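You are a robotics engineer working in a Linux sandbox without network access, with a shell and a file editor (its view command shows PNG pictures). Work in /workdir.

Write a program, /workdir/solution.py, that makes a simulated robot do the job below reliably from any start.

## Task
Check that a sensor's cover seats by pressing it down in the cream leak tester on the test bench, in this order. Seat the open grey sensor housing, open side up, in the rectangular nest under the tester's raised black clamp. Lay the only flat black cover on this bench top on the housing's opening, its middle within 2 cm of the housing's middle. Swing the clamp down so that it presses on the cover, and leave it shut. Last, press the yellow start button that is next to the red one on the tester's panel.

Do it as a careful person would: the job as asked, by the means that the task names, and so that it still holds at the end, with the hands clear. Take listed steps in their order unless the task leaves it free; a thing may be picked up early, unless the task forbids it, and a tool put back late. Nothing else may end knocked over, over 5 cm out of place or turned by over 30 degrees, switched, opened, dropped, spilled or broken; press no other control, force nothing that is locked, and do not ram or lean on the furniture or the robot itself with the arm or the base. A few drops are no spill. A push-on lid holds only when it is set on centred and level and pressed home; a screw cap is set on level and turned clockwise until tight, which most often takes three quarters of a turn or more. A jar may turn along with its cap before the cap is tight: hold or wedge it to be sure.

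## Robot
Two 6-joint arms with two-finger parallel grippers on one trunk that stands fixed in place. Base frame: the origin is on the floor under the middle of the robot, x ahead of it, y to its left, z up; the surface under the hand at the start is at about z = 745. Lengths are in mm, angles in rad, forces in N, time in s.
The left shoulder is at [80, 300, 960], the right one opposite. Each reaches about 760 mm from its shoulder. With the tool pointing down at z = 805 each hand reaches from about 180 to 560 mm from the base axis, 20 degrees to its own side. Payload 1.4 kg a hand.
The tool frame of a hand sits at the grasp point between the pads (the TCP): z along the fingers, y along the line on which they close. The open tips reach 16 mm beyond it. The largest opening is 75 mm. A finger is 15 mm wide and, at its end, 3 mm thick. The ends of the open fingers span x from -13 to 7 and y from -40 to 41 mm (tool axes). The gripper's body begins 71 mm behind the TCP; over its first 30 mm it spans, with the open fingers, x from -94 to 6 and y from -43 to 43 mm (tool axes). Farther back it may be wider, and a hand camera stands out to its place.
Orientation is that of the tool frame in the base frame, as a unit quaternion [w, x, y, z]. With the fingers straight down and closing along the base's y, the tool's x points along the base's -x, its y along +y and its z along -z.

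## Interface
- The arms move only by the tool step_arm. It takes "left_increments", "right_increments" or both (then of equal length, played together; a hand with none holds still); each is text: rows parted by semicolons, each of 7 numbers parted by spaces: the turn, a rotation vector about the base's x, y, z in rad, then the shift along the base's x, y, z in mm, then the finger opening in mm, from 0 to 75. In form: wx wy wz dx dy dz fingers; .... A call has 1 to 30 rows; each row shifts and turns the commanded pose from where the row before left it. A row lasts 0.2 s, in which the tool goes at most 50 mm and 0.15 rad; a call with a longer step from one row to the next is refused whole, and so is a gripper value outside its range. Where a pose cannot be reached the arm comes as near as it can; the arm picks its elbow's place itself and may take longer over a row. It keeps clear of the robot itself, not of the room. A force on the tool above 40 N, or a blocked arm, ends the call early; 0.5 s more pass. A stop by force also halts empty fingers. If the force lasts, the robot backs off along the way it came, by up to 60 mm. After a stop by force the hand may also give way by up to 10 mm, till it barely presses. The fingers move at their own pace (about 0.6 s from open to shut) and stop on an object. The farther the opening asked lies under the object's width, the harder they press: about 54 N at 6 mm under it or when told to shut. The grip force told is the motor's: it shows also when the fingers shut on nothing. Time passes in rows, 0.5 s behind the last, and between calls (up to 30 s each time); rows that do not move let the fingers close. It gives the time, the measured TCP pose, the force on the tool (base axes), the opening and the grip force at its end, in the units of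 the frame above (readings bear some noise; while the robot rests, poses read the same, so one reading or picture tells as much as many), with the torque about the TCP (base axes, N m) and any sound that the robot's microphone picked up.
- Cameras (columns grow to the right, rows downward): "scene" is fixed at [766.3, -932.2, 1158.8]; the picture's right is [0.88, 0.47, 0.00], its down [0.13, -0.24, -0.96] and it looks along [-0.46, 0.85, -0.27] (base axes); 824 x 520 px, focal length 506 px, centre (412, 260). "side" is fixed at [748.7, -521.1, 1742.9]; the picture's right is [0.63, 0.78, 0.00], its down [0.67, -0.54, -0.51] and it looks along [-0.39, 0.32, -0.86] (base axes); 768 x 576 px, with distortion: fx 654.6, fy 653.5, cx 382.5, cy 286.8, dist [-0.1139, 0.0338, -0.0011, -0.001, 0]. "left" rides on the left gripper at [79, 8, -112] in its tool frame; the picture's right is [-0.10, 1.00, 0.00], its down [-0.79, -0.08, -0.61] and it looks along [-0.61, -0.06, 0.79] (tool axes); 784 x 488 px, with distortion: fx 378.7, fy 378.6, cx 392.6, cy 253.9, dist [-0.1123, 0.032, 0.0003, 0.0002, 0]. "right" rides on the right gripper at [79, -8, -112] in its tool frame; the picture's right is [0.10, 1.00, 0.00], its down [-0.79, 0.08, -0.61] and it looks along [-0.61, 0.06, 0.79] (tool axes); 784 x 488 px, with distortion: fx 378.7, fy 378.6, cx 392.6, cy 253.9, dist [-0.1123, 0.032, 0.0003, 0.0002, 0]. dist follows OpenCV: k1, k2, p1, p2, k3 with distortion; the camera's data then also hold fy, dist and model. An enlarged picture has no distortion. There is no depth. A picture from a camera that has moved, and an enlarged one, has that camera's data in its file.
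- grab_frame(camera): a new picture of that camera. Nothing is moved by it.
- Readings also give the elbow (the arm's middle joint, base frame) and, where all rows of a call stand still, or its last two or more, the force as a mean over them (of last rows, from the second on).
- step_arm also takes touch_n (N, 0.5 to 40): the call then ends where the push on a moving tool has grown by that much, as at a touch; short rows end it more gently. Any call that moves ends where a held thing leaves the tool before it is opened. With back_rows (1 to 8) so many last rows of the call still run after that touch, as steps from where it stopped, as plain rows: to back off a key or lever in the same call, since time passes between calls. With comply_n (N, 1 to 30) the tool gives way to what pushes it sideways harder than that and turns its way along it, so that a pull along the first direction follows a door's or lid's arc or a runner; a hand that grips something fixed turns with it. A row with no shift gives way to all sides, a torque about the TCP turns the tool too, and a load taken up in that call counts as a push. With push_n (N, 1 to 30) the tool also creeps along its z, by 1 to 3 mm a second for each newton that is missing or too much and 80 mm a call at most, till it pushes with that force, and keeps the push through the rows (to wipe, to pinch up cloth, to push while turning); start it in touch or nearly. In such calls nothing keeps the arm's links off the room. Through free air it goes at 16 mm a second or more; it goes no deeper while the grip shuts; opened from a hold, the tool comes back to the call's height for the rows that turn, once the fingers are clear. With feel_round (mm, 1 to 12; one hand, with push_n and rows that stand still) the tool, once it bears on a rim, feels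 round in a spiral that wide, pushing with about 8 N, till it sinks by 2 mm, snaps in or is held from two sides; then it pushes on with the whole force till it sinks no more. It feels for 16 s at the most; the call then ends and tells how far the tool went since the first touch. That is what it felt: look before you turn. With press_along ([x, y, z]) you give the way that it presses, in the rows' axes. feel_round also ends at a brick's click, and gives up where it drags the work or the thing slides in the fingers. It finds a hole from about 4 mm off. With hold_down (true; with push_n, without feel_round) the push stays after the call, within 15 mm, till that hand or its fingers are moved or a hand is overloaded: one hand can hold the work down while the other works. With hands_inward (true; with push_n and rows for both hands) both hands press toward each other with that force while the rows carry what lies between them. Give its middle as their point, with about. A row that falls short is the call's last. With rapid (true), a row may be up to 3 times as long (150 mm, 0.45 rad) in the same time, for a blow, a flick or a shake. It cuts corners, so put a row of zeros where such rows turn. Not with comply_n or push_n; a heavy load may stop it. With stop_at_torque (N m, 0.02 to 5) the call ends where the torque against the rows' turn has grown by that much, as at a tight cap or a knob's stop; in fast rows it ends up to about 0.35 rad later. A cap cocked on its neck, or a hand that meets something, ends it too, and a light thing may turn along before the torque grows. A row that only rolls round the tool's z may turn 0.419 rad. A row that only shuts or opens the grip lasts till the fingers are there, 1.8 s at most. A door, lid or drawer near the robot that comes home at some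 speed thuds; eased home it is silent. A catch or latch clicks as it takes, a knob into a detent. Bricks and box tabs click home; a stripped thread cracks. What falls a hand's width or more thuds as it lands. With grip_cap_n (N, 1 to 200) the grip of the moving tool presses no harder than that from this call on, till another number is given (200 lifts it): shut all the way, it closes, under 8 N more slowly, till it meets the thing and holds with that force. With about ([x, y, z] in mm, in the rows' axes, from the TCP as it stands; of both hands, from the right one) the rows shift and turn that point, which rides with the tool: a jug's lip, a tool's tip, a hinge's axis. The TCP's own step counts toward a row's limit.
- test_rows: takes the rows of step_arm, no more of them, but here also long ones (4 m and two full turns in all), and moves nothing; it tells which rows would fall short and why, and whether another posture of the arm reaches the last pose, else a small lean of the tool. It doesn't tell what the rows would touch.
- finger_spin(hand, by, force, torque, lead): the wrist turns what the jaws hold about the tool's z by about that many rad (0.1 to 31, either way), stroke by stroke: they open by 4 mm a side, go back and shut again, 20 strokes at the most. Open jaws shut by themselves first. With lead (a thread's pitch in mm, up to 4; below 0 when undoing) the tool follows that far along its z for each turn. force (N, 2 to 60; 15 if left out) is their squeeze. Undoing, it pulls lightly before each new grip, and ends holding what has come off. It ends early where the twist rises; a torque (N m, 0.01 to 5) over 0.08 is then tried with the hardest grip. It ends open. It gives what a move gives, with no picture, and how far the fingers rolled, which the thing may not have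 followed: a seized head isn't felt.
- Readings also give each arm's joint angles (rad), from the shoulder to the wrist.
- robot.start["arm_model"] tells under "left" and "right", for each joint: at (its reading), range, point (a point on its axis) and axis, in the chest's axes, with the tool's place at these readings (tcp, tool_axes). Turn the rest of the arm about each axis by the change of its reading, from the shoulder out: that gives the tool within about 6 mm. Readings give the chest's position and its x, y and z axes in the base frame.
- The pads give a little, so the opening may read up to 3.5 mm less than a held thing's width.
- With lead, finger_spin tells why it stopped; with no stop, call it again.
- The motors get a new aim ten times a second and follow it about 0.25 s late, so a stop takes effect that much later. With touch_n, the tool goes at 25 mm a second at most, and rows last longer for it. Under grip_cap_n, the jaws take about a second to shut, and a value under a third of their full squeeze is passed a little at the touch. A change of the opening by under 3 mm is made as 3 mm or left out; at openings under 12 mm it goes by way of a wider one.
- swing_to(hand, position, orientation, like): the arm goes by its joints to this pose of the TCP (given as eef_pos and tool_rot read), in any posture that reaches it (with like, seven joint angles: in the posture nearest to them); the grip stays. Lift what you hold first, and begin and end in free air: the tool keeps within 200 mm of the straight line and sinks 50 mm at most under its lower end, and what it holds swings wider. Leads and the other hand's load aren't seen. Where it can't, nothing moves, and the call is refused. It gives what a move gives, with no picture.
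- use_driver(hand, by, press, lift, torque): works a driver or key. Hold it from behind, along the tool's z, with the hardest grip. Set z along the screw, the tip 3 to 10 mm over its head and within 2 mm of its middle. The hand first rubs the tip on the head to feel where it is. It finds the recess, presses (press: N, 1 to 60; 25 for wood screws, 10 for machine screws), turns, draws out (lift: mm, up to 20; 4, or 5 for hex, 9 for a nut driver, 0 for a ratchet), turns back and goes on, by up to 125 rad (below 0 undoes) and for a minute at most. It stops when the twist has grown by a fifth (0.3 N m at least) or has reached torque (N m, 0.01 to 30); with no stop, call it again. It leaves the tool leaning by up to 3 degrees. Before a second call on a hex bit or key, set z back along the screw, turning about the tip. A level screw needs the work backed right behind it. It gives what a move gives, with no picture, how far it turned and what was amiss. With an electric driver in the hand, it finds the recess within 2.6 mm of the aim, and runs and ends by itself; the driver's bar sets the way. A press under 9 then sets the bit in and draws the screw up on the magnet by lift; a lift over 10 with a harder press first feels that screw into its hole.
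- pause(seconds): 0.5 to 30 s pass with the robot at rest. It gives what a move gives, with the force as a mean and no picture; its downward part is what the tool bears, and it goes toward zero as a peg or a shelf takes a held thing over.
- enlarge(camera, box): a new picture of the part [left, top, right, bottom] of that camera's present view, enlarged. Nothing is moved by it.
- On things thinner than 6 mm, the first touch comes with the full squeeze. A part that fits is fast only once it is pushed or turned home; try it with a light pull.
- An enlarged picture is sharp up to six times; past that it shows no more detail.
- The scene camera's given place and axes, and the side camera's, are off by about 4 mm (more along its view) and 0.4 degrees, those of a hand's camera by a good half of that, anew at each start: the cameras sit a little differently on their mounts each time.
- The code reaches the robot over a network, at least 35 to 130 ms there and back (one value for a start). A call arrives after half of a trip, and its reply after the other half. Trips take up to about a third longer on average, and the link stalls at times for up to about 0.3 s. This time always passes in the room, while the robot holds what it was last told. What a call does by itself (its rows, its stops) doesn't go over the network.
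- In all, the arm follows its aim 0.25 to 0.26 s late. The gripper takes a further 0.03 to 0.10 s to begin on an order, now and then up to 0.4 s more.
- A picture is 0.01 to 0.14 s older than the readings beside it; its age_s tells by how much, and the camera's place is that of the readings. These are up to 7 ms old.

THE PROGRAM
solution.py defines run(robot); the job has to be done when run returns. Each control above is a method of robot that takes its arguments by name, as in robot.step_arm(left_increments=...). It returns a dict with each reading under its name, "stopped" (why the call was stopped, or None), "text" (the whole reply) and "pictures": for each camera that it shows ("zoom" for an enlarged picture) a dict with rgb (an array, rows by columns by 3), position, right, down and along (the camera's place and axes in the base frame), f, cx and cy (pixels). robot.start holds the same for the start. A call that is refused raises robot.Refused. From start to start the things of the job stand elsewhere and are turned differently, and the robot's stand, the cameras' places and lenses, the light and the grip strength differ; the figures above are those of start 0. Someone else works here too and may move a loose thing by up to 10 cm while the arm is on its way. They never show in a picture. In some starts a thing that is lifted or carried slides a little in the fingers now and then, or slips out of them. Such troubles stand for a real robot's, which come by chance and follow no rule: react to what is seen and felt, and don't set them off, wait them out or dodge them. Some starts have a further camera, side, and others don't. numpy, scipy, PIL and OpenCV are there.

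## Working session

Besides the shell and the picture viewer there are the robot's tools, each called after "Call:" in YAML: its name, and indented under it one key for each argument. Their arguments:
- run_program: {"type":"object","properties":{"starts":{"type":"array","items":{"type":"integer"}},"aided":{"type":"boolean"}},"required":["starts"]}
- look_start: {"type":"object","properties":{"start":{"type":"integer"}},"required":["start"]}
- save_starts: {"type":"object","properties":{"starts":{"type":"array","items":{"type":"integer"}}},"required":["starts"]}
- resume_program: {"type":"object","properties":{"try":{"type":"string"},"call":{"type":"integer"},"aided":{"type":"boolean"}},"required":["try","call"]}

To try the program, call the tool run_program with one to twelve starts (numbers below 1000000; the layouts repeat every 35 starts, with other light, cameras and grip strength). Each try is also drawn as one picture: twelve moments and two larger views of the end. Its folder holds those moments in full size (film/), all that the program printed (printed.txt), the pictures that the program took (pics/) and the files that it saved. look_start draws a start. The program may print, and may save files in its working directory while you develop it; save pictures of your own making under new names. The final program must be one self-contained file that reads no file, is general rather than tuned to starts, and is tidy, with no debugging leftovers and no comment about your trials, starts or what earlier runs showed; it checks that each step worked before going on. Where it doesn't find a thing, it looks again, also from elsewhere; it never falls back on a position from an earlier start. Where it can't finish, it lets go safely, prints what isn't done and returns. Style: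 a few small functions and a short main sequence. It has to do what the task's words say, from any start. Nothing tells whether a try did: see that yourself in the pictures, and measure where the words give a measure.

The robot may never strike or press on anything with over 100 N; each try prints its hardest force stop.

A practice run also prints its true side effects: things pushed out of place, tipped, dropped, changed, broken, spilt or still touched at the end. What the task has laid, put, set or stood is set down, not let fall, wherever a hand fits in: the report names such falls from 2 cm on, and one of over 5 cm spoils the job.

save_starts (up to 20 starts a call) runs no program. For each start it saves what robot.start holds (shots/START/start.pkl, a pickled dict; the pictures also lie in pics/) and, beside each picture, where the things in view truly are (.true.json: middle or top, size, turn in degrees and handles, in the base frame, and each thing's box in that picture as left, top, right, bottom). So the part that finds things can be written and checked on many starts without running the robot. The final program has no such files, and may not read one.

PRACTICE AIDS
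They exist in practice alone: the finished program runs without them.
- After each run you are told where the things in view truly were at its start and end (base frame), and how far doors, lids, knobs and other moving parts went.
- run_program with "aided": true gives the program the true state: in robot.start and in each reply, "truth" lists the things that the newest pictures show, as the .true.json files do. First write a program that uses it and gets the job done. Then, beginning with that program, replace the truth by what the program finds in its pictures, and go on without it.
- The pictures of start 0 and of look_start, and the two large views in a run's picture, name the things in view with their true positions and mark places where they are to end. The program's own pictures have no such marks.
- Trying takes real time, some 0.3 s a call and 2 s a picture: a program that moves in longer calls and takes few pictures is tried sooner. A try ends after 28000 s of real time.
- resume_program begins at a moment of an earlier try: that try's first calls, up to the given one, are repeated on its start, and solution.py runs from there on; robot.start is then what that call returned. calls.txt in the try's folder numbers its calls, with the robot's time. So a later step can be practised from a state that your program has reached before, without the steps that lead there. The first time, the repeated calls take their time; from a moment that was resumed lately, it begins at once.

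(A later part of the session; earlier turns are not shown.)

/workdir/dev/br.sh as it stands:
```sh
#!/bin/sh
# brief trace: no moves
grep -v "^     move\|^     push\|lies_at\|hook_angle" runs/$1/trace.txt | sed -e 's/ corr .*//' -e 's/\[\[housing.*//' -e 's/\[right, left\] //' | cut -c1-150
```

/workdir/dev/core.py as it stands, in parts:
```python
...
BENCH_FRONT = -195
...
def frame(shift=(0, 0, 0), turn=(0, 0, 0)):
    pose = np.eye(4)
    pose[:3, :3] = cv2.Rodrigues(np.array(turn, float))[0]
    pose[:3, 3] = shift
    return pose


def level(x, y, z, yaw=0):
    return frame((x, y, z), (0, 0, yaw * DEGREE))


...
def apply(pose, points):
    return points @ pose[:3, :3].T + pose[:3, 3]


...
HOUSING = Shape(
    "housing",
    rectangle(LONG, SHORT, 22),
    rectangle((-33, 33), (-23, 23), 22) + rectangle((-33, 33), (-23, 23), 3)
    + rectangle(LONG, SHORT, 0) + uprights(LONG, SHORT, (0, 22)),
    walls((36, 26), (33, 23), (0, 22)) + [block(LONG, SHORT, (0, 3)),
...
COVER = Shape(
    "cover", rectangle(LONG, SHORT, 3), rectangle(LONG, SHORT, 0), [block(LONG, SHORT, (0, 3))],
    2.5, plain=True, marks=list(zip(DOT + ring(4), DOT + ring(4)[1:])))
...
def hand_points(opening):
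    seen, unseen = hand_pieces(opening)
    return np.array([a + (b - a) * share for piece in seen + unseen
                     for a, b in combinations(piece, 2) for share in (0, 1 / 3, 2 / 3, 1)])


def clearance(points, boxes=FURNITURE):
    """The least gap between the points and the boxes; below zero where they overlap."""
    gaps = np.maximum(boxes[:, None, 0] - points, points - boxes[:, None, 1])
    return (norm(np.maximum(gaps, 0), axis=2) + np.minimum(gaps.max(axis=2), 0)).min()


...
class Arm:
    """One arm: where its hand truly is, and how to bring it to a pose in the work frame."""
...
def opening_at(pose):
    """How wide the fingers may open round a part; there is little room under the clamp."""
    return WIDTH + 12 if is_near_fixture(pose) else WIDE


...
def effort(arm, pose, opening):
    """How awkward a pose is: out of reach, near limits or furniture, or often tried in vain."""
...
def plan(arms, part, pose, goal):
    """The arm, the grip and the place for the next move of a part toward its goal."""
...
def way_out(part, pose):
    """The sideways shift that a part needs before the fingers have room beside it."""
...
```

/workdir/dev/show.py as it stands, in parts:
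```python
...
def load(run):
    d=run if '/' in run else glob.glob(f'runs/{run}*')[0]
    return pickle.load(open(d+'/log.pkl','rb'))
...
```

Call:
run_program:
  starts: [104,142,148,152,154,155,167,168]

```text
start 104: the program ran to its end; ended at 189 s after 108 calls; force stops 0; side effects: none; picture: runs/031_start104/film.png
truly, at the start (base frame, mm): sensor housing middle [333.0, 167.0, 756.0], turned 179.0 degrees; leak tester nest top [490.0, -150.0, 775.0], turned -90.0 degrees; cover middle [358.0, -213.0, 746.0], turned -74.0 degrees; leak tester clamp middle [563.0, -150.0, 900.0], turned to 85.0 degrees (shut 0.0, open 85.0); leak tester start button middle [673.0, -185.0, 995.0], slid to -0.0 (shut 0.0, open 5.0); pin press power switch middle [408.0, 315.0, 787.0], turned to 0.0 degrees (shut 0.0, open 90.0); pin press right start button middle [465.0, 300.0, 822.0], slid to -0.0 (shut 0.0, open 5.0); pin press ram middle [544.0, 395.0, 989.0], slid to -0.0 (shut 0.0, open 68.0); pin press left start button middle [465.0, 520.0, 822.0], slid to -0.0 (shut 0.0, open 5.0); connector pin row middle [538.0, 191.0, 774.0], slid to 0.0 (shut 0.0, open 6.0); connector middle [538.0, 191.0, 759.0], turned -88.0 degrees; leak tester power switch middle [668.0, -345.0, 990.0], turned to 90.0 degrees (shut 0.0, open 90.0); capacitor middle [586.0, 212.0, 909.0], turned -89.0 degrees; capacitor middle [586.0, 168.0, 909.0], turned -88.0 degrees; connector pin row middle [594.0, 190.0, 774.0], slid to 0.0 (shut 0.0, open 6.0); connector middle [594.0, 190.0, 759.0], turned -88.0 degrees
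truly, at the end (base frame, mm): sensor housing middle [488.0, -150.0, 786.0], turned 89.0 degrees; leak tester nest top [490.0, -150.0, 775.0], turned -90.0 degrees; cover middle [486.0, -150.0, 798.0], turned -91.0 degrees; leak tester clamp middle [501.0, -150.0, 821.0], turned to 0.5 degrees (shut 0.0, open 85.0); leak tester start button middle [673.0, -185.0, 995.0], slid to -0.0 (shut 0.0, open 5.0); leak tester power switch middle [668.0, -345.0, 990.0], turned to 90.0 degrees (shut 0.0, open 90.0); pin press left start button middle [465.0, 520.0, 822.0], slid to -0.0 (shut 0.0, open 5.0); pin press power switch middle [408.0, 315.0, 787.0], turned to 0.0 degrees (shut 0.0, open 90.0); heat sink middle [595.0, 59.0, 900.0], turned -88.0 degrees; parts bin middle [655.0, 59.0, 936.0], turned -90.0 degrees; heat sink middle [654.0, 58.0, 900.0], turned -90.0 degrees; pin press right start button middle [465.0, 300.0, 822.0], slid to -0.0 (shut 0.0, open 5.0); heat sink middle [714.0, 59.0, 900.0], turned -91.0 degrees; pin press ram middle [544.0, 395.0, 989.0], slid to -0.0 (shut 0.0, open 68.0); relay middle [544.0, 35.0, 765.0], turned -91.0 degrees; parts bin middle [593.0, 59.0, 795.0], turned -90.0 degrees
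truly, parts that move: leak tester clamp turns from 0 (shut) to 85 (open) degrees: 85 at the start, 0.5 to 85 on the way, 0.5 at the end; leak tester start button slides from 0 (shut) to 5 (open) mm: -0 at the start, -0 to 5 on the way, -0 at the end; pin press power switch turns from 0 (shut) to 90 (open) degrees: 0 at the start, 0 to 0 on the way, 0 at the end; pin press right start button slides from 0 (shut) to 5 (open) mm: -0 at the start, -0 to -0 on the way, -0 at the end; pin press ram slides from 0 (shut) to 68 (open) mm: -0 at the start, -0 to -0 on the way, -0 at the end; pin press left start button slides from 0 (shut) to 5 (open) mm: -0 at the start, -0 to -0 on the way, -0 at the end; connector pin row slides from 0 (shut) to 6 (open) mm: 0 at the start, 0 to 0 on the way, 0 at the end; leak tester power switch turns from 0 (shut) to 90 (open) degrees: 90 at the start, 90 to 90 on the way, 90 at the end

start 142: the program ran to its end; ended at 290 s after 152 calls; force stops 0; side effects: none; picture: runs/031_start142/film.png
truly, at the start (base frame, mm): sensor housing middle [412.0, 115.0, 756.0], turned -95.0 degrees; leak tester nest top [490.0, -150.0, 775.0], turned -90.0 degrees; cover middle [357.0, -359.0, 746.0], turned -84.0 degrees; leak tester clamp middle [563.0, -150.0, 900.0], turned to 85.0 degrees (shut 0.0, open 85.0); leak tester start button middle [673.0, -185.0, 995.0], slid to -0.0 (shut 0.0, open 5.0); pin press power switch middle [408.0, 315.0, 787.0], turned to 0.0 degrees (shut 0.0, open 90.0); pin press right start button middle [465.0, 300.0, 822.0], slid to -0.0 (shut 0.0, open 5.0); pin press ram middle [544.0, 395.0, 989.0], slid to -0.0 (shut 0.0, open 68.0); pin press left start button middle [465.0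, 520.0, 822.0], slid to -0.0 (shut 0.0, open 5.0); connector pin row middle [536.0, 191.0, 774.0], slid to 0.0 (shut 0.0, open 6.0); connector middle [536.0, 191.0, 759.0], turned -88.0 degrees; leak tester power switch middle [668.0, -345.0, 990.0], turned to 90.0 degrees (shut 0.0, open 90.0); capacitor middle [586.0, 212.0, 909.0], turned -89.0 degrees; capacitor middle [586.0, 168.0, 909.0], turned -88.0 degrees; connector pin row middle [592.0, 190.0, 774.0], slid to 0.0 (shut 0.0, open 6.0); connector middle [592.0, 190.0, 759.0], turned -88.0 degrees
truly, at the end (base frame, mm): sensor housing middle [488.0, -152.0, 786.0], turned -90.0 degrees; leak tester nest top [490.0, -150.0, 775.0], turned -90.0 degrees; cover middle [485.0, -151.0, 798.0], turned 90.0 degrees; leak tester clamp middle [501.0, -150.0, 821.0], turned to 0.5 degrees (shut 0.0, open 85.0); leak tester start button middle [673.0, -185.0, 995.0], slid to -0.0 (shut 0.0, open 5.0); leak tester power switch middle [668.0, -345.0, 990.0], turned to 90.0 degrees (shut 0.0, open 90.0); pin press left start button middle [465.0, 520.0, 822.0], slid to -0.0 (shut 0.0, open 5.0); pin press power switch middle [408.0, 315.0, 787.0], turned to 0.0 degrees (shut 0.0, open 90.0); heat sink middle [595.0, 59.0, 900.0], turned -88.0 degrees; parts bin middle [655.0, 59.0, 936.0], turned -90.0 degrees; heat sink middle [654.0, 58.0, 900.0], turned -90.0 degrees; pin press right start button middle [465.0, 300.0, 822.0], slid to -0.0 (shut 0.0, open 5.0); heat sink middle [714.0, 59.0, 900.0], turned -91.0 degrees; relay middle [542.0, 35.0, 765.0], turned -91.0 degrees; pin press ram middle [544.0, 395.0, 989.0], slid to -0.0 (shut 0.0, open 68.0); parts bin middle [591.0, 59.0, 795.0], turned -90.0 degrees
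truly, parts that move: leak tester clamp turns from 0 (shut) to 85 (open) degrees: 85 at the start, 0.5 to 85 on the way, 0.5 at the end; leak tester start button slides from 0 (shut) to 5 (open) mm: -0 at the start, -0 to 5 on the way, -0 at the end; pin press power switch turns from 0 (shut) to 90 (open) degrees: 0 at the start, 0 to 0 on the way, 0 at the end; pin press right start button slides from 0 (shut) to 5 (open) mm: -0 at the start, -0 to -0 on the way, -0 at the end; pin press ram slides from 0 (shut) to 68 (open) mm: -0 at the start, -0 to -0 on the way, -0 at the end; pin press left start button slides from 0 (shut) to 5 (open) mm: -0 at the start, -0 to -0 on the way, -0 at the end; connector pin row slides from 0 (shut) to 6 (open) mm: 0 at the start, 0 to 0 on the way, 0 at the end; leak tester power switch turns from 0 (shut) to 90 (open) degrees: 90 at the start, 90 to 90 on the way, 90 at the end

start 148: the program ran to its end; ended at 184 s after 106 calls; force stops 0; side effects: none; picture: runs/031_start148/film.png
truly, at the start (base frame, mm): sensor housing middle [502.0, 86.0, 756.0], turned -132.0 degrees; leak tester nest top [540.0, -100.0, 775.0], turned -90.0 degrees; cover middle [378.0, -219.0, 746.0], turned -112.0 degrees; leak tester clamp middle [613.0, -100.0, 900.0], turned to 85.0 degrees (shut 0.0, open 85.0); leak tester start button middle [723.0, -135.0, 995.0], slid to -0.0 (shut 0.0, open 5.0); pin press power switch middle [458.0, 365.0, 787.0], turned to 0.0 degrees (shut 0.0, open 90.0); pin press right start button middle [515.0, 350.0, 822.0], slid to -0.0 (shut 0.0, open 5.0); connector pin row middle [609.0, 241.0, 774.0], slid to 0.0 (shut 0.0, open 6.0); connector middle [609.0, 241.0, 759.0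], turned -88.0 degrees; capacitor middle [636.0, 218.0, 909.0], turned -88.0 degrees; pin press ram middle [594.0, 445.0, 989.0], slid to -0.0 (shut 0.0, open 68.0); connector pin row middle [665.0, 240.0, 774.0], slid to 0.0 (shut 0.0, open 6.0); relay middle [615.0, 132.0, 765.0], turned -92.0 degrees; parts bin middle [664.0, 241.0, 795.0], turned -90.0 degrees; connector middle [665.0, 240.0, 759.0], turned -88.0 degrees; pin press left start button middle [515.0, 570.0, 822.0], slid to -0.0 (shut 0.0, open 5.0)
truly, at the end (base frame, mm): sensor housing middle [538.0, -101.0, 786.0], turned -90.0 degrees; leak tester nest top [540.0, -100.0, 775.0], turned -90.0 degrees; cover middle [534.0, -102.0, 798.0], turned 90.0 degrees; leak tester clamp middle [551.0, -100.0, 821.0], turned to 0.5 degrees (shut 0.0, open 85.0); leak tester start button middle [723.0, -135.0, 995.0], slid to -0.0 (shut 0.0, open 5.0); leak tester power switch middle [718.0, -295.0, 990.0], turned to 90.0 degrees (shut 0.0, open 90.0); pin press left start button middle [515.0, 570.0, 822.0], slid to -0.0 (shut 0.0, open 5.0); heat sink middle [645.0, 109.0, 900.0], turned -88.0 degrees; pin press power switch middle [458.0, 365.0, 787.0], turned to 0.0 degrees (shut 0.0, open 90.0); parts bin middle [705.0, 109.0, 936.0], turned -90.0 degrees; heat sink middle [704.0, 108.0, 900.0], turned -90.0 degrees; pin press right start button middle [515.0, 350.0, 822.0], slid to -0.0 (shut 0.0, open 5.0); heat sink middle [764.0, 109.0, 900.0], turned -91.0 degrees; pin press ram middle [594.0, 445.0, 989.0], slid to -0.0 (shut 0.0, open 68.0); parts bin middle [664.0, 109.0, 795.0], turned -90.0 degrees; scanner dock power switch middle [530.0, 752.0, 797.0], turned to 0.0 degrees (shut 0.0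, open 90.0)
truly, parts that move: leak tester clamp turns from 0 (shut) to 85 (open) degrees: 85 at the start, 0.5 to 85 on the way, 0.5 at the end; leak tester start button slides from 0 (shut) to 5 (open) mm: -0 at the start, -0 to 5 on the way, -0 at the end; pin press power switch turns from 0 (shut) to 90 (open) degrees: 0 at the start, 0 to 0 on the way, 0 at the end; pin press right start button slides from 0 (shut) to 5 (open) mm: -0 at the start, -0 to -0 on the way, -0 at the end; connector pin row slides from 0 (shut) to 6 (open) mm: 0 at the start, 0 to 0 on the way, 0 at the end; pin press ram slides from 0 (shut) to 68 (open) mm: -0 at the start, -0 to -0 on the way, -0 at the end; pin press left start button slides from 0 (shut) to 5 (open) mm: -0 at the start, -0 to -0 on the way, -0 at the end; scanner dock power switch turns from 0 (shut) to 90 (open) degrees: 0 at the start, 0 to 0 on the way, 0 at the end

start 152: the program ran to its end; ended at 249 s after 132 calls; force stops 0; side effects: none; picture: runs/031_start152/film.png
truly, at the start (base frame, mm): sensor housing middle [467.0, 150.0, 756.0], turned 29.0 degrees; leak tester nest top [540.0, -100.0, 775.0], turned -90.0 degrees; cover middle [469.0, -362.0, 746.0], turned -138.0 degrees; leak tester clamp middle [613.0, -100.0, 900.0], turned to 85.0 degrees (shut 0.0, open 85.0); leak tester start button middle [723.0, -135.0, 995.0], slid to -0.0 (shut 0.0, open 5.0); pin press power switch middle [458.0, 365.0, 787.0], turned to 0.0 degrees (shut 0.0, open 90.0); pin press right start button middle [515.0, 350.0, 822.0], slid to -0.0 (shut 0.0, open 5.0); capacitor middle [636.0, 218.0, 909.0], turned -88.0 degrees; connector pin row middle [617.0, 241.0, 774.0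], slid to 0.0 (shut 0.0, open 6.0); pin press ram middle [594.0, 445.0, 989.0], slid to -0.0 (shut 0.0, open 68.0); connector middle [617.0, 241.0, 759.0], turned -88.0 degrees; capacitor middle [682.0, 262.0, 909.0], turned -88.0 degrees; pin press left start button middle [515.0, 570.0, 822.0], slid to -0.0 (shut 0.0, open 5.0); connector pin row middle [673.0, 240.0, 774.0], slid to 0.0 (shut 0.0, open 6.0); relay middle [623.0, 132.0, 765.0], turned -92.0 degrees; parts bin middle [672.0, 241.0, 795.0], turned -90.0 degrees
truly, at the end (base frame, mm): sensor housing middle [537.0, -97.0, 786.0], turned 90.0 degrees; leak tester nest top [540.0, -100.0, 775.0], turned -90.0 degrees; cover middle [536.0, -99.0, 798.0], turned 90.0 degrees; leak tester clamp middle [551.0, -100.0, 821.0], turned to 0.5 degrees (shut 0.0, open 85.0); leak tester start button middle [723.0, -135.0, 995.0], slid to -0.0 (shut 0.0, open 5.0); leak tester power switch middle [718.0, -295.0, 990.0], turned to 90.0 degrees (shut 0.0, open 90.0); pin press left start button middle [515.0, 570.0, 822.0], slid to -0.0 (shut 0.0, open 5.0); heat sink middle [645.0, 109.0, 900.0], turned -88.0 degrees; heat sink middle [704.0, 108.0, 900.0], turned -90.0 degrees; parts bin middle [705.0, 109.0, 936.0], turned -90.0 degrees; pin press power switch middle [458.0, 365.0, 787.0], turned to 0.0 degrees (shut 0.0, open 90.0); heat sink middle [764.0, 109.0, 900.0], turned -91.0 degrees; relay middle [623.0, 85.0, 765.0], turned -91.0 degrees; pin press right start button middle [515.0, 350.0, 822.0], slid to -0.0 (shut 0.0, open 5.0); pin press ram middle [594.0, 445.0, 989.0], slid to -0.0 (shut 0.0, open 68.0); parts bin middle [672.0, 109.0, 795.0], turned -90.0 degrees
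truly, parts that move: leak tester clamp turns from 0 (shut) to 85 (open) degrees: 85 at the start, 0.5 to 85 on the way, 0.5 at the end; leak tester start button slides from 0 (shut) to 5 (open) mm: -0 at the start, -0 to 5 on the way, -0 at the end; pin press power switch turns from 0 (shut) to 90 (open) degrees: 0 at the start, 0 to 0 on the way, 0 at the end; pin press right start button slides from 0 (shut) to 5 (open) mm: -0 at the start, -0 to -0 on the way, -0 at the end; connector pin row slides from 0 (shut) to 6 (open) mm: 0 at the start, 0 to 0 on the way, 0 at the end; pin press ram slides from 0 (shut) to 68 (open) mm: -0 at the start, -0 to -0 on the way, -0 at the end; pin press left start button slides from 0 (shut) to 5 (open) mm: -0 at the start, -0 to -0 on the way, -0 at the end; scanner dock power switch turns from 0 (shut) to 90 (open) degrees: 0 at the start, 0 to 0 on the way, 0 at the end

start 154: the program ran to its end; ended at 254 s after 144 calls; force stops 0; side effects: none; picture: runs/031_start154/film.png
truly, at the start (base frame, mm): sensor housing middle [402.0, 112.0, 756.0], turned -78.0 degrees; leak tester nest top [540.0, -150.0, 775.0], turned -90.0 degrees; cover middle [510.0, -302.0, 746.0], turned -133.0 degrees; leak tester clamp middle [613.0, -150.0, 900.0], turned to 85.0 degrees (shut 0.0, open 85.0); leak tester start button middle [723.0, -185.0, 995.0], slid to -0.0 (shut 0.0, open 5.0); pin press power switch middle [458.0, 315.0, 787.0], turned to 0.0 degrees (shut 0.0, open 90.0); pin press right start button middle [515.0, 300.0, 822.0], slid to -0.0 (shut 0.0, open 5.0); pin press ram middle [594.0, 395.0, 989.0], slid to -0.0 (shut 0.0, open 68.0); pin press left start button middle [515.0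, 520.0, 822.0], slid to -0.0 (shut 0.0, open 5.0); connector pin row middle [667.0, 191.0, 774.0], slid to 0.0 (shut 0.0, open 6.0); connector middle [667.0, 191.0, 759.0], turned -88.0 degrees; parts bin middle [705.0, 191.0, 936.0], turned -90.0 degrees; leak tester power switch middle [718.0, -345.0, 990.0], turned to 90.0 degrees (shut 0.0, open 90.0); heat sink middle [645.0, 59.0, 900.0], turned -88.0 degrees; connector pin row middle [723.0, 190.0, 774.0], slid to 0.0 (shut 0.0, open 6.0); connector middle [723.0, 190.0, 759.0], turned -88.0 degrees
truly, at the end (base frame, mm): sensor housing middle [537.0, -149.0, 786.0], turned -90.0 degrees; leak tester nest top [540.0, -150.0, 775.0], turned -90.0 degrees; cover middle [534.0, -148.0, 798.0], turned 90.0 degrees; leak tester clamp middle [551.0, -150.0, 821.0], turned to 0.5 degrees (shut 0.0, open 85.0); leak tester start button middle [723.0, -185.0, 995.0], slid to -0.0 (shut 0.0, open 5.0); leak tester power switch middle [718.0, -345.0, 990.0], turned to 90.0 degrees (shut 0.0, open 90.0); heat sink middle [645.0, 59.0, 900.0], turned -88.0 degrees; parts bin middle [705.0, 59.0, 936.0], turned -90.0 degrees; heat sink middle [704.0, 58.0, 900.0], turned -90.0 degrees; pin press power switch middle [458.0, 315.0, 787.0], turned to 0.0 degrees (shut 0.0, open 90.0); heat sink middle [764.0, 59.0, 900.0], turned -91.0 degrees; spare scanner middle [589.0, 657.0, 867.0], turned -90.0 degrees; relay middle [673.0, 35.0, 765.0], turned -91.0 degrees; pin press ram middle [594.0, 395.0, 989.0], slid to -0.0 (shut 0.0, open 68.0); pin press right start button middle [515.0, 300.0, 822.0], slid to -0.0 (shut 0.0, open 5.0); parts bin middle [722.0, 59.0, 795.0], turned -90.0 degrees
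truly, parts that move: leak tester clamp turns from 0 (shut) to 85 (open) degrees: 85 at the start, 0.5 to 85 on the way, 0.5 at the end; leak tester start button slides from 0 (shut) to 5 (open) mm: -0 at the start, -0 to 5 on the way, -0 at the end; pin press power switch turns from 0 (shut) to 90 (open) degrees: 0 at the start, 0 to 0 on the way, 0 at the end; pin press right start button slides from 0 (shut) to 5 (open) mm: -0 at the start, -0 to -0 on the way, -0 at the end; pin press ram slides from 0 (shut) to 68 (open) mm: -0 at the start, -0 to -0 on the way, -0 at the end; pin press left start button slides from 0 (shut) to 5 (open) mm: -0 at the start, -0 to -0 on the way, -0 at the end; connector pin row slides from 0 (shut) to 6 (open) mm: 0 at the start, 0 to 0 on the way, 0 at the end; leak tester power switch turns from 0 (shut) to 90 (open) degrees: 90 at the start, 90 to 90 on the way, 90 at the end

start 155: the program ran to its end; ended at 244 s after 135 calls; force stops 0; side effects: none; picture: runs/031_start155/film.png
truly, at the start (base frame, mm): sensor housing middle [489.0, 219.0, 756.0], turned 46.0 degrees; leak tester nest top [540.0, -100.0, 775.0], turned -90.0 degrees; cover middle [380.0, -183.0, 746.0], turned -127.0 degrees; leak tester clamp middle [613.0, -100.0, 900.0], turned to 85.0 degrees (shut 0.0, open 85.0); leak tester start button middle [723.0, -135.0, 995.0], slid to -0.0 (shut 0.0, open 5.0); pin press power switch middle [458.0, 365.0, 787.0], turned to 0.0 degrees (shut 0.0, open 90.0); pin press right start button middle [515.0, 350.0, 822.0], slid to -0.0 (shut 0.0, open 5.0); capacitor middle [636.0, 262.0, 909.0], turned -89.0 degrees; capacitor middle [636.0, 218.0, 909.0], turned -88.0 degrees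; connector pin row middle [625.0, 241.0, 774.0], slid to 0.0 (shut 0.0, open 6.0); pin press ram middle [594.0, 445.0, 989.0], slid to -0.0 (shut 0.0, open 68.0); connector middle [625.0, 241.0, 759.0], turned -88.0 degrees; capacitor middle [682.0, 262.0, 909.0], turned -88.0 degrees; pin press left start button middle [515.0, 570.0, 822.0], slid to -0.0 (shut 0.0, open 5.0); heat sink middle [645.0, 109.0, 900.0], turned -88.0 degrees; connector pin row middle [681.0, 240.0, 774.0], slid to 0.0 (shut 0.0, open 6.0)
truly, at the end (base frame, mm): sensor housing middle [539.0, -101.0, 786.0], turned -90.0 degrees; leak tester nest top [540.0, -100.0, 775.0], turned -90.0 degrees; cover middle [536.0, -100.0, 798.0], turned 90.0 degrees; leak tester clamp middle [551.0, -100.0, 821.0], turned to 0.5 degrees (shut 0.0, open 85.0); leak tester start button middle [723.0, -135.0, 995.0], slid to -0.0 (shut 0.0, open 5.0); leak tester power switch middle [718.0, -295.0, 990.0], turned to 90.0 degrees (shut 0.0, open 90.0); heat sink middle [645.0, 109.0, 900.0], turned -88.0 degrees; pin press power switch middle [458.0, 365.0, 787.0], turned to 0.0 degrees (shut 0.0, open 90.0); parts bin middle [705.0, 109.0, 936.0], turned -90.0 degrees; heat sink middle [704.0, 108.0, 900.0], turned -90.0 degrees; pin press right start button middle [515.0, 350.0, 822.0], slid to -0.0 (shut 0.0, open 5.0); heat sink middle [764.0, 109.0, 900.0], turned -91.0 degrees; relay middle [631.0, 85.0, 765.0], turned -91.0 degrees; pin press ram middle [594.0, 445.0, 989.0], slid to -0.0 (shut 0.0, open 68.0); parts bin middle [680.0, 109.0, 795.0], turned -90.0 degrees; spare scanner middle [589.0, 707.0, 867.0], turned -90.0 degrees
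truly, parts that move: leak tester clamp turns from 0 (shut) to 85 (open) degrees: 85 at the start, 0.5 to 85 on the way, 0.5 at the end; leak tester start button slides from 0 (shut) to 5 (open) mm: -0 at the start, -0 to 5 on the way, -0 at the end; pin press power switch turns from 0 (shut) to 90 (open) degrees: 0 at the start, 0 to 0 on the way, 0 at the end; pin press right start button slides from 0 (shut) to 5 (open) mm: -0 at the start, -0 to -0 on the way, -0 at the end; connector pin row slides from 0 (shut) to 6 (open) mm: 0 at the start, 0 to 0 on the way, 0 at the end; pin press ram slides from 0 (shut) to 68 (open) mm: -0 at the start, -0 to -0 on the way, -0 at the end; pin press left start button slides from 0 (shut) to 5 (open) mm: -0 at the start, -0 to -0 on the way, -0 at the end; leak tester power switch turns from 0 (shut) to 90 (open) degrees: 90 at the start, 90 to 90 on the way, 90 at the end

start 167: the program ran to its end; ended at 247 s after 131 calls; force stops 0; side effects: none; picture: runs/031_start167/film.png
truly, at the start (base frame, mm): sensor housing middle [400.0, 131.0, 756.0], turned 22.0 degrees; leak tester nest top [540.0, -150.0, 775.0], turned -90.0 degrees; cover middle [372.0, -257.0, 746.0], turned -125.0 degrees; leak tester clamp middle [613.0, -150.0, 900.0], turned to 85.0 degrees (shut 0.0, open 85.0); leak tester start button middle [723.0, -185.0, 995.0], slid to -0.0 (shut 0.0, open 5.0); pin press power switch middle [458.0, 315.0, 787.0], turned to 0.0 degrees (shut 0.0, open 90.0); pin press right start button middle [515.0, 300.0, 822.0], slid to -0.0 (shut 0.0, open 5.0); pin press ram middle [594.0, 395.0, 989.0], slid to -0.0 (shut 0.0, open 68.0); pin press left start button middle [515.0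, 520.0, 822.0], slid to -0.0 (shut 0.0, open 5.0); capacitor middle [636.0, 168.0, 909.0], turned -88.0 degrees; connector pin row middle [629.0, 191.0, 774.0], slid to 0.0 (shut 0.0, open 6.0); connector middle [629.0, 191.0, 759.0], turned -88.0 degrees; connector pin row middle [685.0, 190.0, 774.0], slid to 0.0 (shut 0.0, open 6.0); connector middle [685.0, 190.0, 759.0], turned -88.0 degrees; parts bin middle [684.0, 191.0, 795.0], turned -90.0 degrees; parts bin middle [705.0, 191.0, 936.0], turned -90.0 degrees
truly, at the end (base frame, mm): sensor housing middle [540.0, -151.0, 786.0], turned 90.0 degrees; leak tester nest top [540.0, -150.0, 775.0], turned -90.0 degrees; cover middle [540.0, -151.0, 798.0], turned 90.0 degrees; leak tester clamp middle [551.0, -150.0, 821.0], turned to 0.5 degrees (shut 0.0, open 85.0); leak tester start button middle [723.0, -185.0, 995.0], slid to -0.0 (shut 0.0, open 5.0); leak tester power switch middle [718.0, -345.0, 990.0], turned to 90.0 degrees (shut 0.0, open 90.0); pin press left start button middle [515.0, 520.0, 822.0], slid to -0.0 (shut 0.0, open 5.0); heat sink middle [645.0, 59.0, 900.0], turned -88.0 degrees; parts bin middle [705.0, 59.0, 936.0], turned -90.0 degrees; heat sink middle [704.0, 58.0, 900.0], turned -90.0 degrees; heat sink middle [764.0, 59.0, 900.0], turned -91.0 degrees; pin press power switch middle [458.0, 315.0, 787.0], turned to 0.0 degrees (shut 0.0, open 90.0); relay middle [635.0, 35.0, 765.0], turned -91.0 degrees; parts bin middle [684.0, 59.0, 795.0], turned -90.0 degrees; pin press ram middle [594.0, 395.0, 989.0], slid to -0.0 (shut 0.0, open 68.0); capacitor middle [636.0, 168.0, 909.0], turned -88.0 degrees
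truly, parts that move: leak tester clamp turns from 0 (shut) to 85 (open) degrees: 85 at the start, 0.5 to 85 on the way, 0.5 at the end; leak tester start button slides from 0 (shut) to 5 (open) mm: -0 at the start, -0 to 5 on the way, -0 at the end; pin press power switch turns from 0 (shut) to 90 (open) degrees: 0 at the start, 0 to 0 on the way, 0 at the end; pin press right start button slides from 0 (shut) to 5 (open) mm: -0 at the start, -0 to -0 on the way, -0 at the end; pin press ram slides from 0 (shut) to 68 (open) mm: -0 at the start, -0 to -0 on the way, -0 at the end; pin press left start button slides from 0 (shut) to 5 (open) mm: -0 at the start, -0 to -0 on the way, -0 at the end; connector pin row slides from 0 (shut) to 6 (open) mm: 0 at the start, 0 to 0 on the way, 0 at the end; leak tester power switch turns from 0 (shut) to 90 (open) degrees: 90 at the start, 90 to 90 on the way, 90 at the end

start 168: the program ran to its end; ended at 215 s after 123 calls; force stops 0; side effects: none; picture: runs/031_start168/film.png
truly, at the start (base frame, mm): sensor housing middle [455.0, -66.0, 756.0], turned 29.0 degrees; leak tester nest top [540.0, -200.0, 775.0], turned -90.0 degrees; cover middle [469.0, -408.0, 746.0], turned 155.0 degrees; leak tester clamp middle [613.0, -200.0, 900.0], turned to 85.0 degrees (shut 0.0, open 85.0); leak tester start button middle [723.0, -235.0, 995.0], slid to -0.0 (shut 0.0, open 5.0); pin press power switch middle [458.0, 265.0, 787.0], turned to 0.0 degrees (shut 0.0, open 90.0); pin press right start button middle [515.0, 250.0, 822.0], slid to -0.0 (shut 0.0, open 5.0); pin press left start button middle [515.0, 470.0, 822.0], slid to -0.0 (shut 0.0, open 5.0); pin press ram middle [594.0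, 345.0, 989.0], slid to -0.0 (shut 0.0, open 68.0); capacitor middle [636.0, 162.0, 909.0], turned -89.0 degrees; connector pin row middle [616.0, 141.0, 774.0], slid to 0.0 (shut 0.0, open 6.0); capacitor middle [636.0, 118.0, 909.0], turned -88.0 degrees; capacitor middle [682.0, 162.0, 909.0], turned -88.0 degrees; connector pin row middle [672.0, 140.0, 774.0], slid to 0.0 (shut 0.0, open 6.0); parts bin middle [671.0, 141.0, 795.0], turned -90.0 degrees; connector middle [672.0, 140.0, 759.0], turned -88.0 degrees
truly, at the end (base frame, mm): sensor housing middle [540.0, -201.0, 786.0], turned -90.0 degrees; leak tester nest top [540.0, -200.0, 775.0], turned -90.0 degrees; cover middle [536.0, -201.0, 798.0], turned 90.0 degrees; leak tester clamp middle [551.0, -200.0, 821.0], turned to 0.5 degrees (shut 0.0, open 85.0); leak tester start button middle [723.0, -235.0, 995.0], slid to -0.0 (shut 0.0, open 5.0); leak tester power switch middle [718.0, -395.0, 990.0], turned to 90.0 degrees (shut 0.0, open 90.0); pin press left start button middle [515.0, 470.0, 822.0], slid to -0.0 (shut 0.0, open 5.0); heat sink middle [645.0, 9.0, 900.0], turned -88.0 degrees; parts bin middle [705.0, 9.0, 936.0], turned -90.0 degrees; spare scanner middle [589.0, 607.0, 867.0], turned -90.0 degrees; relay middle [622.0, -15.0, 765.0], turned -91.0 degrees; parts bin middle [671.0, 9.0, 795.0], turned -90.0 degrees; code scanner middle [589.0, 697.0, 867.0], turned -90.0 degrees; pin press power switch middle [458.0, 265.0, 787.0], turned to 0.0 degrees (shut 0.0, open 90.0); pin press ram middle [594.0, 345.0, 989.0], slid to -0.0 (shut 0.0, open 68.0); capacitor middle [636.0, 118.0, 909.0], turned -88.0 degrees
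truly, parts that move: leak tester clamp turns from 0 (shut) to 85 (open) degrees: 85 at the start, 0.5 to 85 on the way, 0.5 at the end; leak tester start button slides from 0 (shut) to 5 (open) mm: -0 at the start, -0 to 5 on the way, -0 at the end; pin press power switch turns from 0 (shut) to 90 (open) degrees: 0 at the start, 0 to 0 on the way, 0 at the end; pin press right start button slides from 0 (shut) to 5 (open) mm: -0 at the start, -0 to -0 on the way, -0 at the end; pin press left start button slides from 0 (shut) to 5 (open) mm: -0 at the start, -0 to -0 on the way, -0 at the end; pin press ram slides from 0 (shut) to 68 (open) mm: -0 at the start, -0 to -0 on the way, -0 at the end; connector pin row slides from 0 (shut) to 6 (open) mm: 0 at the start, 0 to 0 on the way, 0 at the end; scanner dock power switch turns from 0 (shut) to 90 (open) degrees: 0 at the start, 0 to 0 on the way, 0 at the end
```

```bash
cd /workdir && python3 dev/sm.py 031; grep -n "!! call" runs/031_*/trace.txt | grep -v "click" | cut -c1-230; grep -c "take -> False" runs/031_*/trace.txt; python3 - <<'E'
import pickle,glob,numpy as np
for f in sorted(glob.glob('/workdir/runs/031_*/log.pkl')):
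    L=pickle.load(open(f,'rb'))
    F=[(np.linalg.norm(r[s+'_ft_force']),i,s) for i,(n,k,r) in enumerate(L['calls']) for s in ('left','right') if s+'_ft_force' in r]
    print(f.split('/')[-2], len(L['calls']), [(round(a),i,s[0]) for a,i,s in sorted(F)[::-1][:8]])
E
```

```text
031_start104 Trh(-158,320,2)4 P4 Trc(-133,-63,1 p0)4 P4 C B
031_start142 Tlh(-77,266,-1)2! Tlh(-42,334,-0)4 P3 Trh(-111,246,-1)4 P3 Trc(-133,-210,-1 p1)4 P4 C B
031_start148 Trh(-40,187,2 p30)4 P3 Trc(-163,-119,1 p1)4 P4 C B
031_start152 Tlh(-74,252,0)2! s1 Trh(-133,182,2 p10)4 P6 Trc(-71,-263,-0 p1)4 P3 C B
031_start154 Tlh(-138,264,-1)4 P3 Trh(-111,210,2)4 P3 s1 Trc(-29,-153,-1 p0)5 P3 C B
031_start155 Tlh(-52,320,1 p10)4 P3 Trh(-112,170,0)4 P4 Trc(-161,-83,0 p1)4 P3 C B
031_start167 Tlh(-142,282,1)4 P3 Trh(-145,140,-2)4 P3 Trc(-169,-108,2 p1)4 P3 C B
031_start168 Trh(-86,134,2)1! Trh(-91,144,2)4 P3 Trc(-70,-209,-2 p1)4 P4 C B
runs/031_start104/trace.txt:0
runs/031_start142/trace.txt:1
runs/031_start148/trace.txt:0
runs/031_start152/trace.txt:1
runs/031_start154/trace.txt:0
runs/031_start155/trace.txt:0
runs/031_start167/trace.txt:0
runs/031_start168/trace.txt:1
031_start104 108 [(13, 3, 'r'), (13, 105, 'r'), (12, 90, 'r'), (12, 104, 'r'), (10, 30, 'r'), (10, 50, 'r'), (9, 48, 'r'), (9, 9, 'r')]
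031_start142 152 [(16, 149, 'r'), (12, 134, 'r'), (11, 53, 'r'), (10, 132, 'r'), (9, 89, 'r'), (9, 124, 'r'), (9, 87, 'r'), (8, 45, 'r')]
031_start148 106 [(18, 103, 'r'), (15, 85, 'r'), (13, 76, 'r'), (12, 88, 'r'), (10, 99, 'r'), (10, 87, 'r'), (10, 89, 'r'), (9, 78, 'r')]
031_start152 132 [(16, 129, 'r'), (14, 23, 'r'), (12, 54, 'r'), (12, 109, 'r'), (12, 128, 'r'), (12, 48, 'r'), (12, 113, 'r'), (11, 42, 'r')]
031_start154 144 [(20, 141, 'r'), (17, 140, 'r'), (14, 125, 'r'), (11, 57, 'r'), (10, 36, 'r'), (10, 139, 'r'), (10, 82, 'r'), (10, 124, 'r')]
031_start155 135 [(18, 132, 'r'), (15, 131, 'r'), (14, 39, 'r'), (14, 117, 'r'), (13, 116, 'r'), (11, 109, 'r'), (11, 107, 'r'), (10, 93, 'r')]
031_start167 131 [(18, 128, 'r'), (15, 104, 'r'), (14, 112, 'r'), (13, 127, 'r'), (11, 111, 'r'), (11, 110, 'r'), (10, 86, 'r'), (10, 126, 'r')]
031_start168 123 [(13, 14, 'r'), (12, 120, 'r'), (11, 105, 'r'), (11, 81, 'r'), (10, 119, 'r'), (9, 118, 'r'), (9, 7, 'r'), (8, 102, 'r')]
```

```bash
cd /workdir && for s in 142 152 168; do echo == $s; sh dev/br.sh 031_start$s | awk '/>> take/{c++} c>=1 && c<=2' | head -24 | cut -c1-135; done
```

```text
== 142
>> take left housing (-77.3 266.5 -1.4 | yaw 84.8 tilt 0.6) (0.0 -0.0 29.0 | yaw 180.0 tilt 0.0) []
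  look v3 left (-77.7 265.7 100.9 | yaw -95.0 tilt 0.8) fix q 0.00
    match housing (-76.3 270.2 -1.3 | yaw 84.8 tilt 0.9) q 0.89 in tool [  4.5  -0.4 102.3]
  look v4 left (-76.1 270.4 43.5 | yaw -95.2 tilt 0.8) fix q 0.00
    match housing None q 0.00 in tool None
<< take -> False 23.7s
>> let_go left housing
<< let_go -> None 19.3s
  look v5 left (-74.9 270.8 112.3 | yaw -95.3 tilt 0.6) fix q 0.00
>> search housing v5 [] [(-110.0 245.0 0.0 | yaw 140.0 tilt 0.0), (-110.0 245.0 0.0 | yaw -40.0 tilt 0.0), (-77.3 266.5 -1.4 | yaw 84.8
    match housing None q 0.00 in tool None
    match housing None q 0.00 in tool None
    match housing None q 0.00 in tool None
    match housing (-41.5 334.5 -0.4 | yaw 83.4 tilt 0.7) q 0.91 in tool [ 66.9  26.2 112.7]
    match housing (-63.4 90.2 27.8 | yaw 83.8 tilt 33.4) q 0.82 in tool [-178.5   27.3   85.3]
    match housing (-41.5 334.5 -0.4 | yaw 83.4 tilt 0.7) q 0.90 in tool [ 66.9  26.2 112.7]
   find v5 housing -> (-41.5 334.5 -0.4 | yaw 83.4 tilt 0.7) 6.9s
<< search -> (-41.5 334.5 -0.4 | yaw 83.4 tilt 0.7) 9.2s
   plan housing (-41.5 334.5 -0.4 | yaw 83.4 tilt 0.7) (-1.0 0.0 30.0 | yaw 90.0 tilt 0.0) -> [left, (0.0 -0.0 29.0 | yaw 180.0 tilt 0.
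>> take left housing (-41.5 334.5 -0.4 | yaw 83.4 tilt 0.7) (0.0 -0.0 29.0 | yaw 180.0 tilt 0.0) []
  look v6 left (-42.2 334.9 99.7 | yaw -96.6 tilt 0.3) fix q 0.00
    match housing (-41.7 335.3 -2.2 | yaw 83.2 tilt 1.0) q 0.85 in tool [  1.    0.4 101.8]
  look v7 left (-40.2 336.3 46.8 | yaw -97.0 tilt 1.4) fix q 0.00
    match housing (-41.9 335.5 -2.9 | yaw 83.4 tilt 1.4) q 0.85 in tool [-0.3 -2.6 49.6]
== 152
>> take left housing (-73.8 252.2 0.1 | yaw 29.3 tilt 0.7) (-0.0 0.0 29.0 | yaw -0.0 tilt 0.0) []
  look v3 left (-76.4 250.3 102.5 | yaw 29.3 tilt 0.9) fix q 0.00
    match housing (-70.3 254.4 1.2 | yaw 29.5 tilt 0.3) q 0.95 in tool [ -7.3  -1.1 101.2]
  look v4 left (-69.5 254.7 47.9 | yaw 29.7 tilt 0.3) fix q 0.00
    match housing None q 0.00 in tool None
<< take -> False 22.2s
>> let_go left housing
<< let_go -> None 21.9s
  look v5 left (-71.4 255.5 117.7 | yaw 29.6 tilt 0.4) fix q 0.00
>> search housing v5 [] [(-145.0 140.0 0.0 | yaw -100.0 tilt 0.0), (-145.0 140.0 0.0 | yaw 80.0 tilt 0.0), (-73.8 252.2 0.1 | yaw 29.3 
    match housing None q 0.00 in tool None
    match housing None q 0.00 in tool None
    match housing None q 0.00 in tool None
   find v5 housing -> None 5.5s
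  look v6 right (-223.5 -60.2 285.3 | yaw -0.1 tilt 11.8) fix q 0.94
    match housing None q 0.00 in tool None
    match housing None q 0.00 in tool None
    match housing None q 0.00 in tool None
    match housing (-132.6 182.1 1.7 | yaw 30.0 tilt 0.7) q 0.97 in tool [-30.3 242.2 296.3]
    match housing (-132.7 182.0 1.9 | yaw 30.0 tilt 0.7) q 0.96 in tool [-30.3 242.1 296.1]
    match housing (99.4 -64.0 42.8 | yaw 81.4 tilt 36.0) q 0.72 in tool [-266.3   -3.5  303.5]
   find v6 housing -> (-132.6 182.1 1.7 | yaw 30.0 tilt 0.7) 7.3s
<< search -> (-132.6 182.1 1.7 | yaw 30.0 tilt 0.7) 54.6s
   plan housing (-132.6 182.1 1.7 | yaw 30.0 tilt 0.7) (-1.0 0.0 30.0 | yaw 90.0 tilt 0.0) -> [right, (-2.8 0.0 30.0 | yaw -0.0 tilt 10
== 168
>> take right housing (-86.1 133.9 1.5 | yaw 29.1 tilt 0.7) (-0.0 0.0 29.0 | yaw -0.0 tilt 0.0) []
  look v2 right (-85.0 143.5 105.6 | yaw 28.4 tilt 0.8) fix q 0.87
    match housing (-86.3 135.6 2.6 | yaw 28.7 tilt 0.2) q 0.95 in tool [  5.3  -5.1 103. ]
>> drag right housing (-86.3 135.6 2.6 | yaw 28.7 tilt 0.2) (-0.0 0.0 29.0 | yaw -0.0 tilt 0.0) [-6.2 11.4  0. ]
<< drag -> None 30.1s
<< take -> False 39.7s
>> let_go right housing
<< let_go -> None 14.9s
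  look v3 right (-99.6 160.7 125.7 | yaw 28.5 tilt 0.2) fix q 0.90
>> search housing v3 [] [(-1.0 0.0 30.0 | yaw -90.0 tilt 0.0), (-1.0 0.0 30.0 | yaw 90.0 tilt 0.0), (-86.1 133.9 1.5 | yaw 29.1 tilt 0.
    match housing None q 0.00 in tool None
    match housing None q 0.00 in tool None
    match housing (-91.0 144.3 2.2 | yaw 28.4 tilt 0.4) q 0.83 in tool [ -0.2 -18.8 123.5]
<< search -> (-91.0 144.3 2.2 | yaw 28.4 tilt 0.4) 2.1s
   plan housing (-91.0 144.3 2.2 | yaw 28.4 tilt 0.4) (-1.0 0.0 30.0 | yaw 90.0 tilt 0.0) -> [right, (-0.0 0.0 29.0 | yaw -0.0 tilt 0.0
>> take right housing (-91.0 144.3 2.2 | yaw 28.4 tilt 0.4) (-0.0 0.0 29.0 | yaw -0.0 tilt 0.0) []
  look v4 right (-94.1 145.6 99.1 | yaw 28.6 tilt 0.2) fix q 0.88
    match housing (-90.9 144.2 2.1 | yaw 28.6 tilt 0.5) q 0.89 in tool [-2.4 -2.9 97. ]
  look v5 right (-90.1 143.3 50.8 | yaw 28.5 tilt 0.8) fix q 0.86
    match housing (-90.6 144.2 1.0 | yaw 28.5 tilt 0.8) q 0.88 in tool [ 0.7  0.9 49.8]
  look v6 right (-90.7 141.9 31.1 | yaw 28.5 tilt 0.8) fix q 0.83
    match housing (-90.7 144.0 1.3 | yaw 28.5 tilt 0.8) q 0.82 in tool [-0.7  1.6 29.8]
  look v7 right (-92.3 141.1 36.7 | yaw 28.7 tilt 0.4) fix q 0.85
    match housing (-91.7 141.9 8.7 | yaw 28.8 tilt 0.8) q 0.87 in tool [-0.9  0.2 28. ]
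```

```bash
cd /workdir && nproc && cat > dev/mc2.py <<'E'
import sys,pickle,json,glob; sys.path.insert(0,'.')
import importlib.util
spec=importlib.util.spec_from_file_location('core','dev/core.py'); S=importlib.util.module_from_spec(spec); spec.loader.exec_module(S)
globals().update(vars(S)); __name__='__main__'
from multiprocessing import Pool
def job(s):
    rng=np.random.default_rng(s); out=[]
    st=pickle.load(open(f'shots/{s}/start.pkl','rb')); T={t['name']:t for f in glob.glob(f'shots/{s}/pics/*.true.json') for t in json.load(open(f))['things']}
    r=type('R',(),dict(start=st)); N=np.array([*T['leak tester nest']['top'][:2],745]); arms=Arm(r,'right'),Arm(r,'left')
    for a in arms: a.stand=frame(-N)
    for name,part,goal in (('sensor housing',HOUSING,level(-1,0,30,90)),('cover',COVER,level(-2,0,52,90))):
        n=0
        while n<6:
            a=rng.uniform(0,2*np.pi); d=rng.uniform(50,100)
            pose=level(*((np.array(T[name]['centre'])-N)[:2]+d*np.array([np.cos(a),np.sin(a)])),0,T[name]['yaw'])
            o=apply(pose,part.outline[:,0]*((1,1,0) if part.plain else (1.33,1,0)))+(0,0,5)
            if clearance(o)<8 or pose[0,3]<BENCH_FRONT+20: continue
            n+=1
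            try:
                arm,grip,place=plan(arms,part,pose,goal); h=pose@grip
                gap=clearance(apply(h,hand_points(opening_at(pose))))
                out.append((s,name,*np.round(pose[:2,3]+N[:2]),round(T[name]['yaw']),arm.side,round(effort(arm,h,opening_at(pose))),round(gap),round(np.degrees(np.arcsin(grip[2,0]))),place[2,3]>0,int(norm(way_out(part,pose))),tuple(np.round(pose[:2,3]))))
            except Trouble: out.append((s,name,*np.round(pose[:2,3]+N[:2]),round(T[name]['yaw']),None,999,0,0,0,0,tuple(np.round(pose[:2,3]))))
    return out
import multiprocessing as mp
sys.modules['__main__'].job=job
with Pool(4) as p: R=sum(p.map(job,range(35)),[])
pickle.dump(R,open('/tmp/mc2.pkl','wb'))
print(len(R),'infeasible',sum(r[5] is None for r in R),'gap<0',sum(r[7]<0 for r in R))
for r in R:
    if r[5] is None or r[7]<0: print(*[tuple(map(int,x)) if isinstance(x,tuple) else x for x in r])
E
time OMP_NUM_THREADS=1 timeout 550 python3 dev/mc2.py
```

```text
2
420 infeasible 0 gap<0 3
5 sensor housing 509.0 77.0 -100 right 31 -1 -30 True 0 (-31, 227)
29 sensor housing 512.0 16.0 108 left 24 -1 -30 False 0 (-28, 166)
32 cover 474.0 -287.0 179 right 31 -1 0 True 9 (-16, -137)
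real	3m54.052s
user	7m39.622s
sys	0m2.263s
```

```bash
cd /workdir && cp dev/core.py dev/core_v10.py && cp dev/core.py solution.py && python3 -c "import solution" && cmp solution.py dev/core.py && wc -l solution.py
```

```text
1200 solution.py
```

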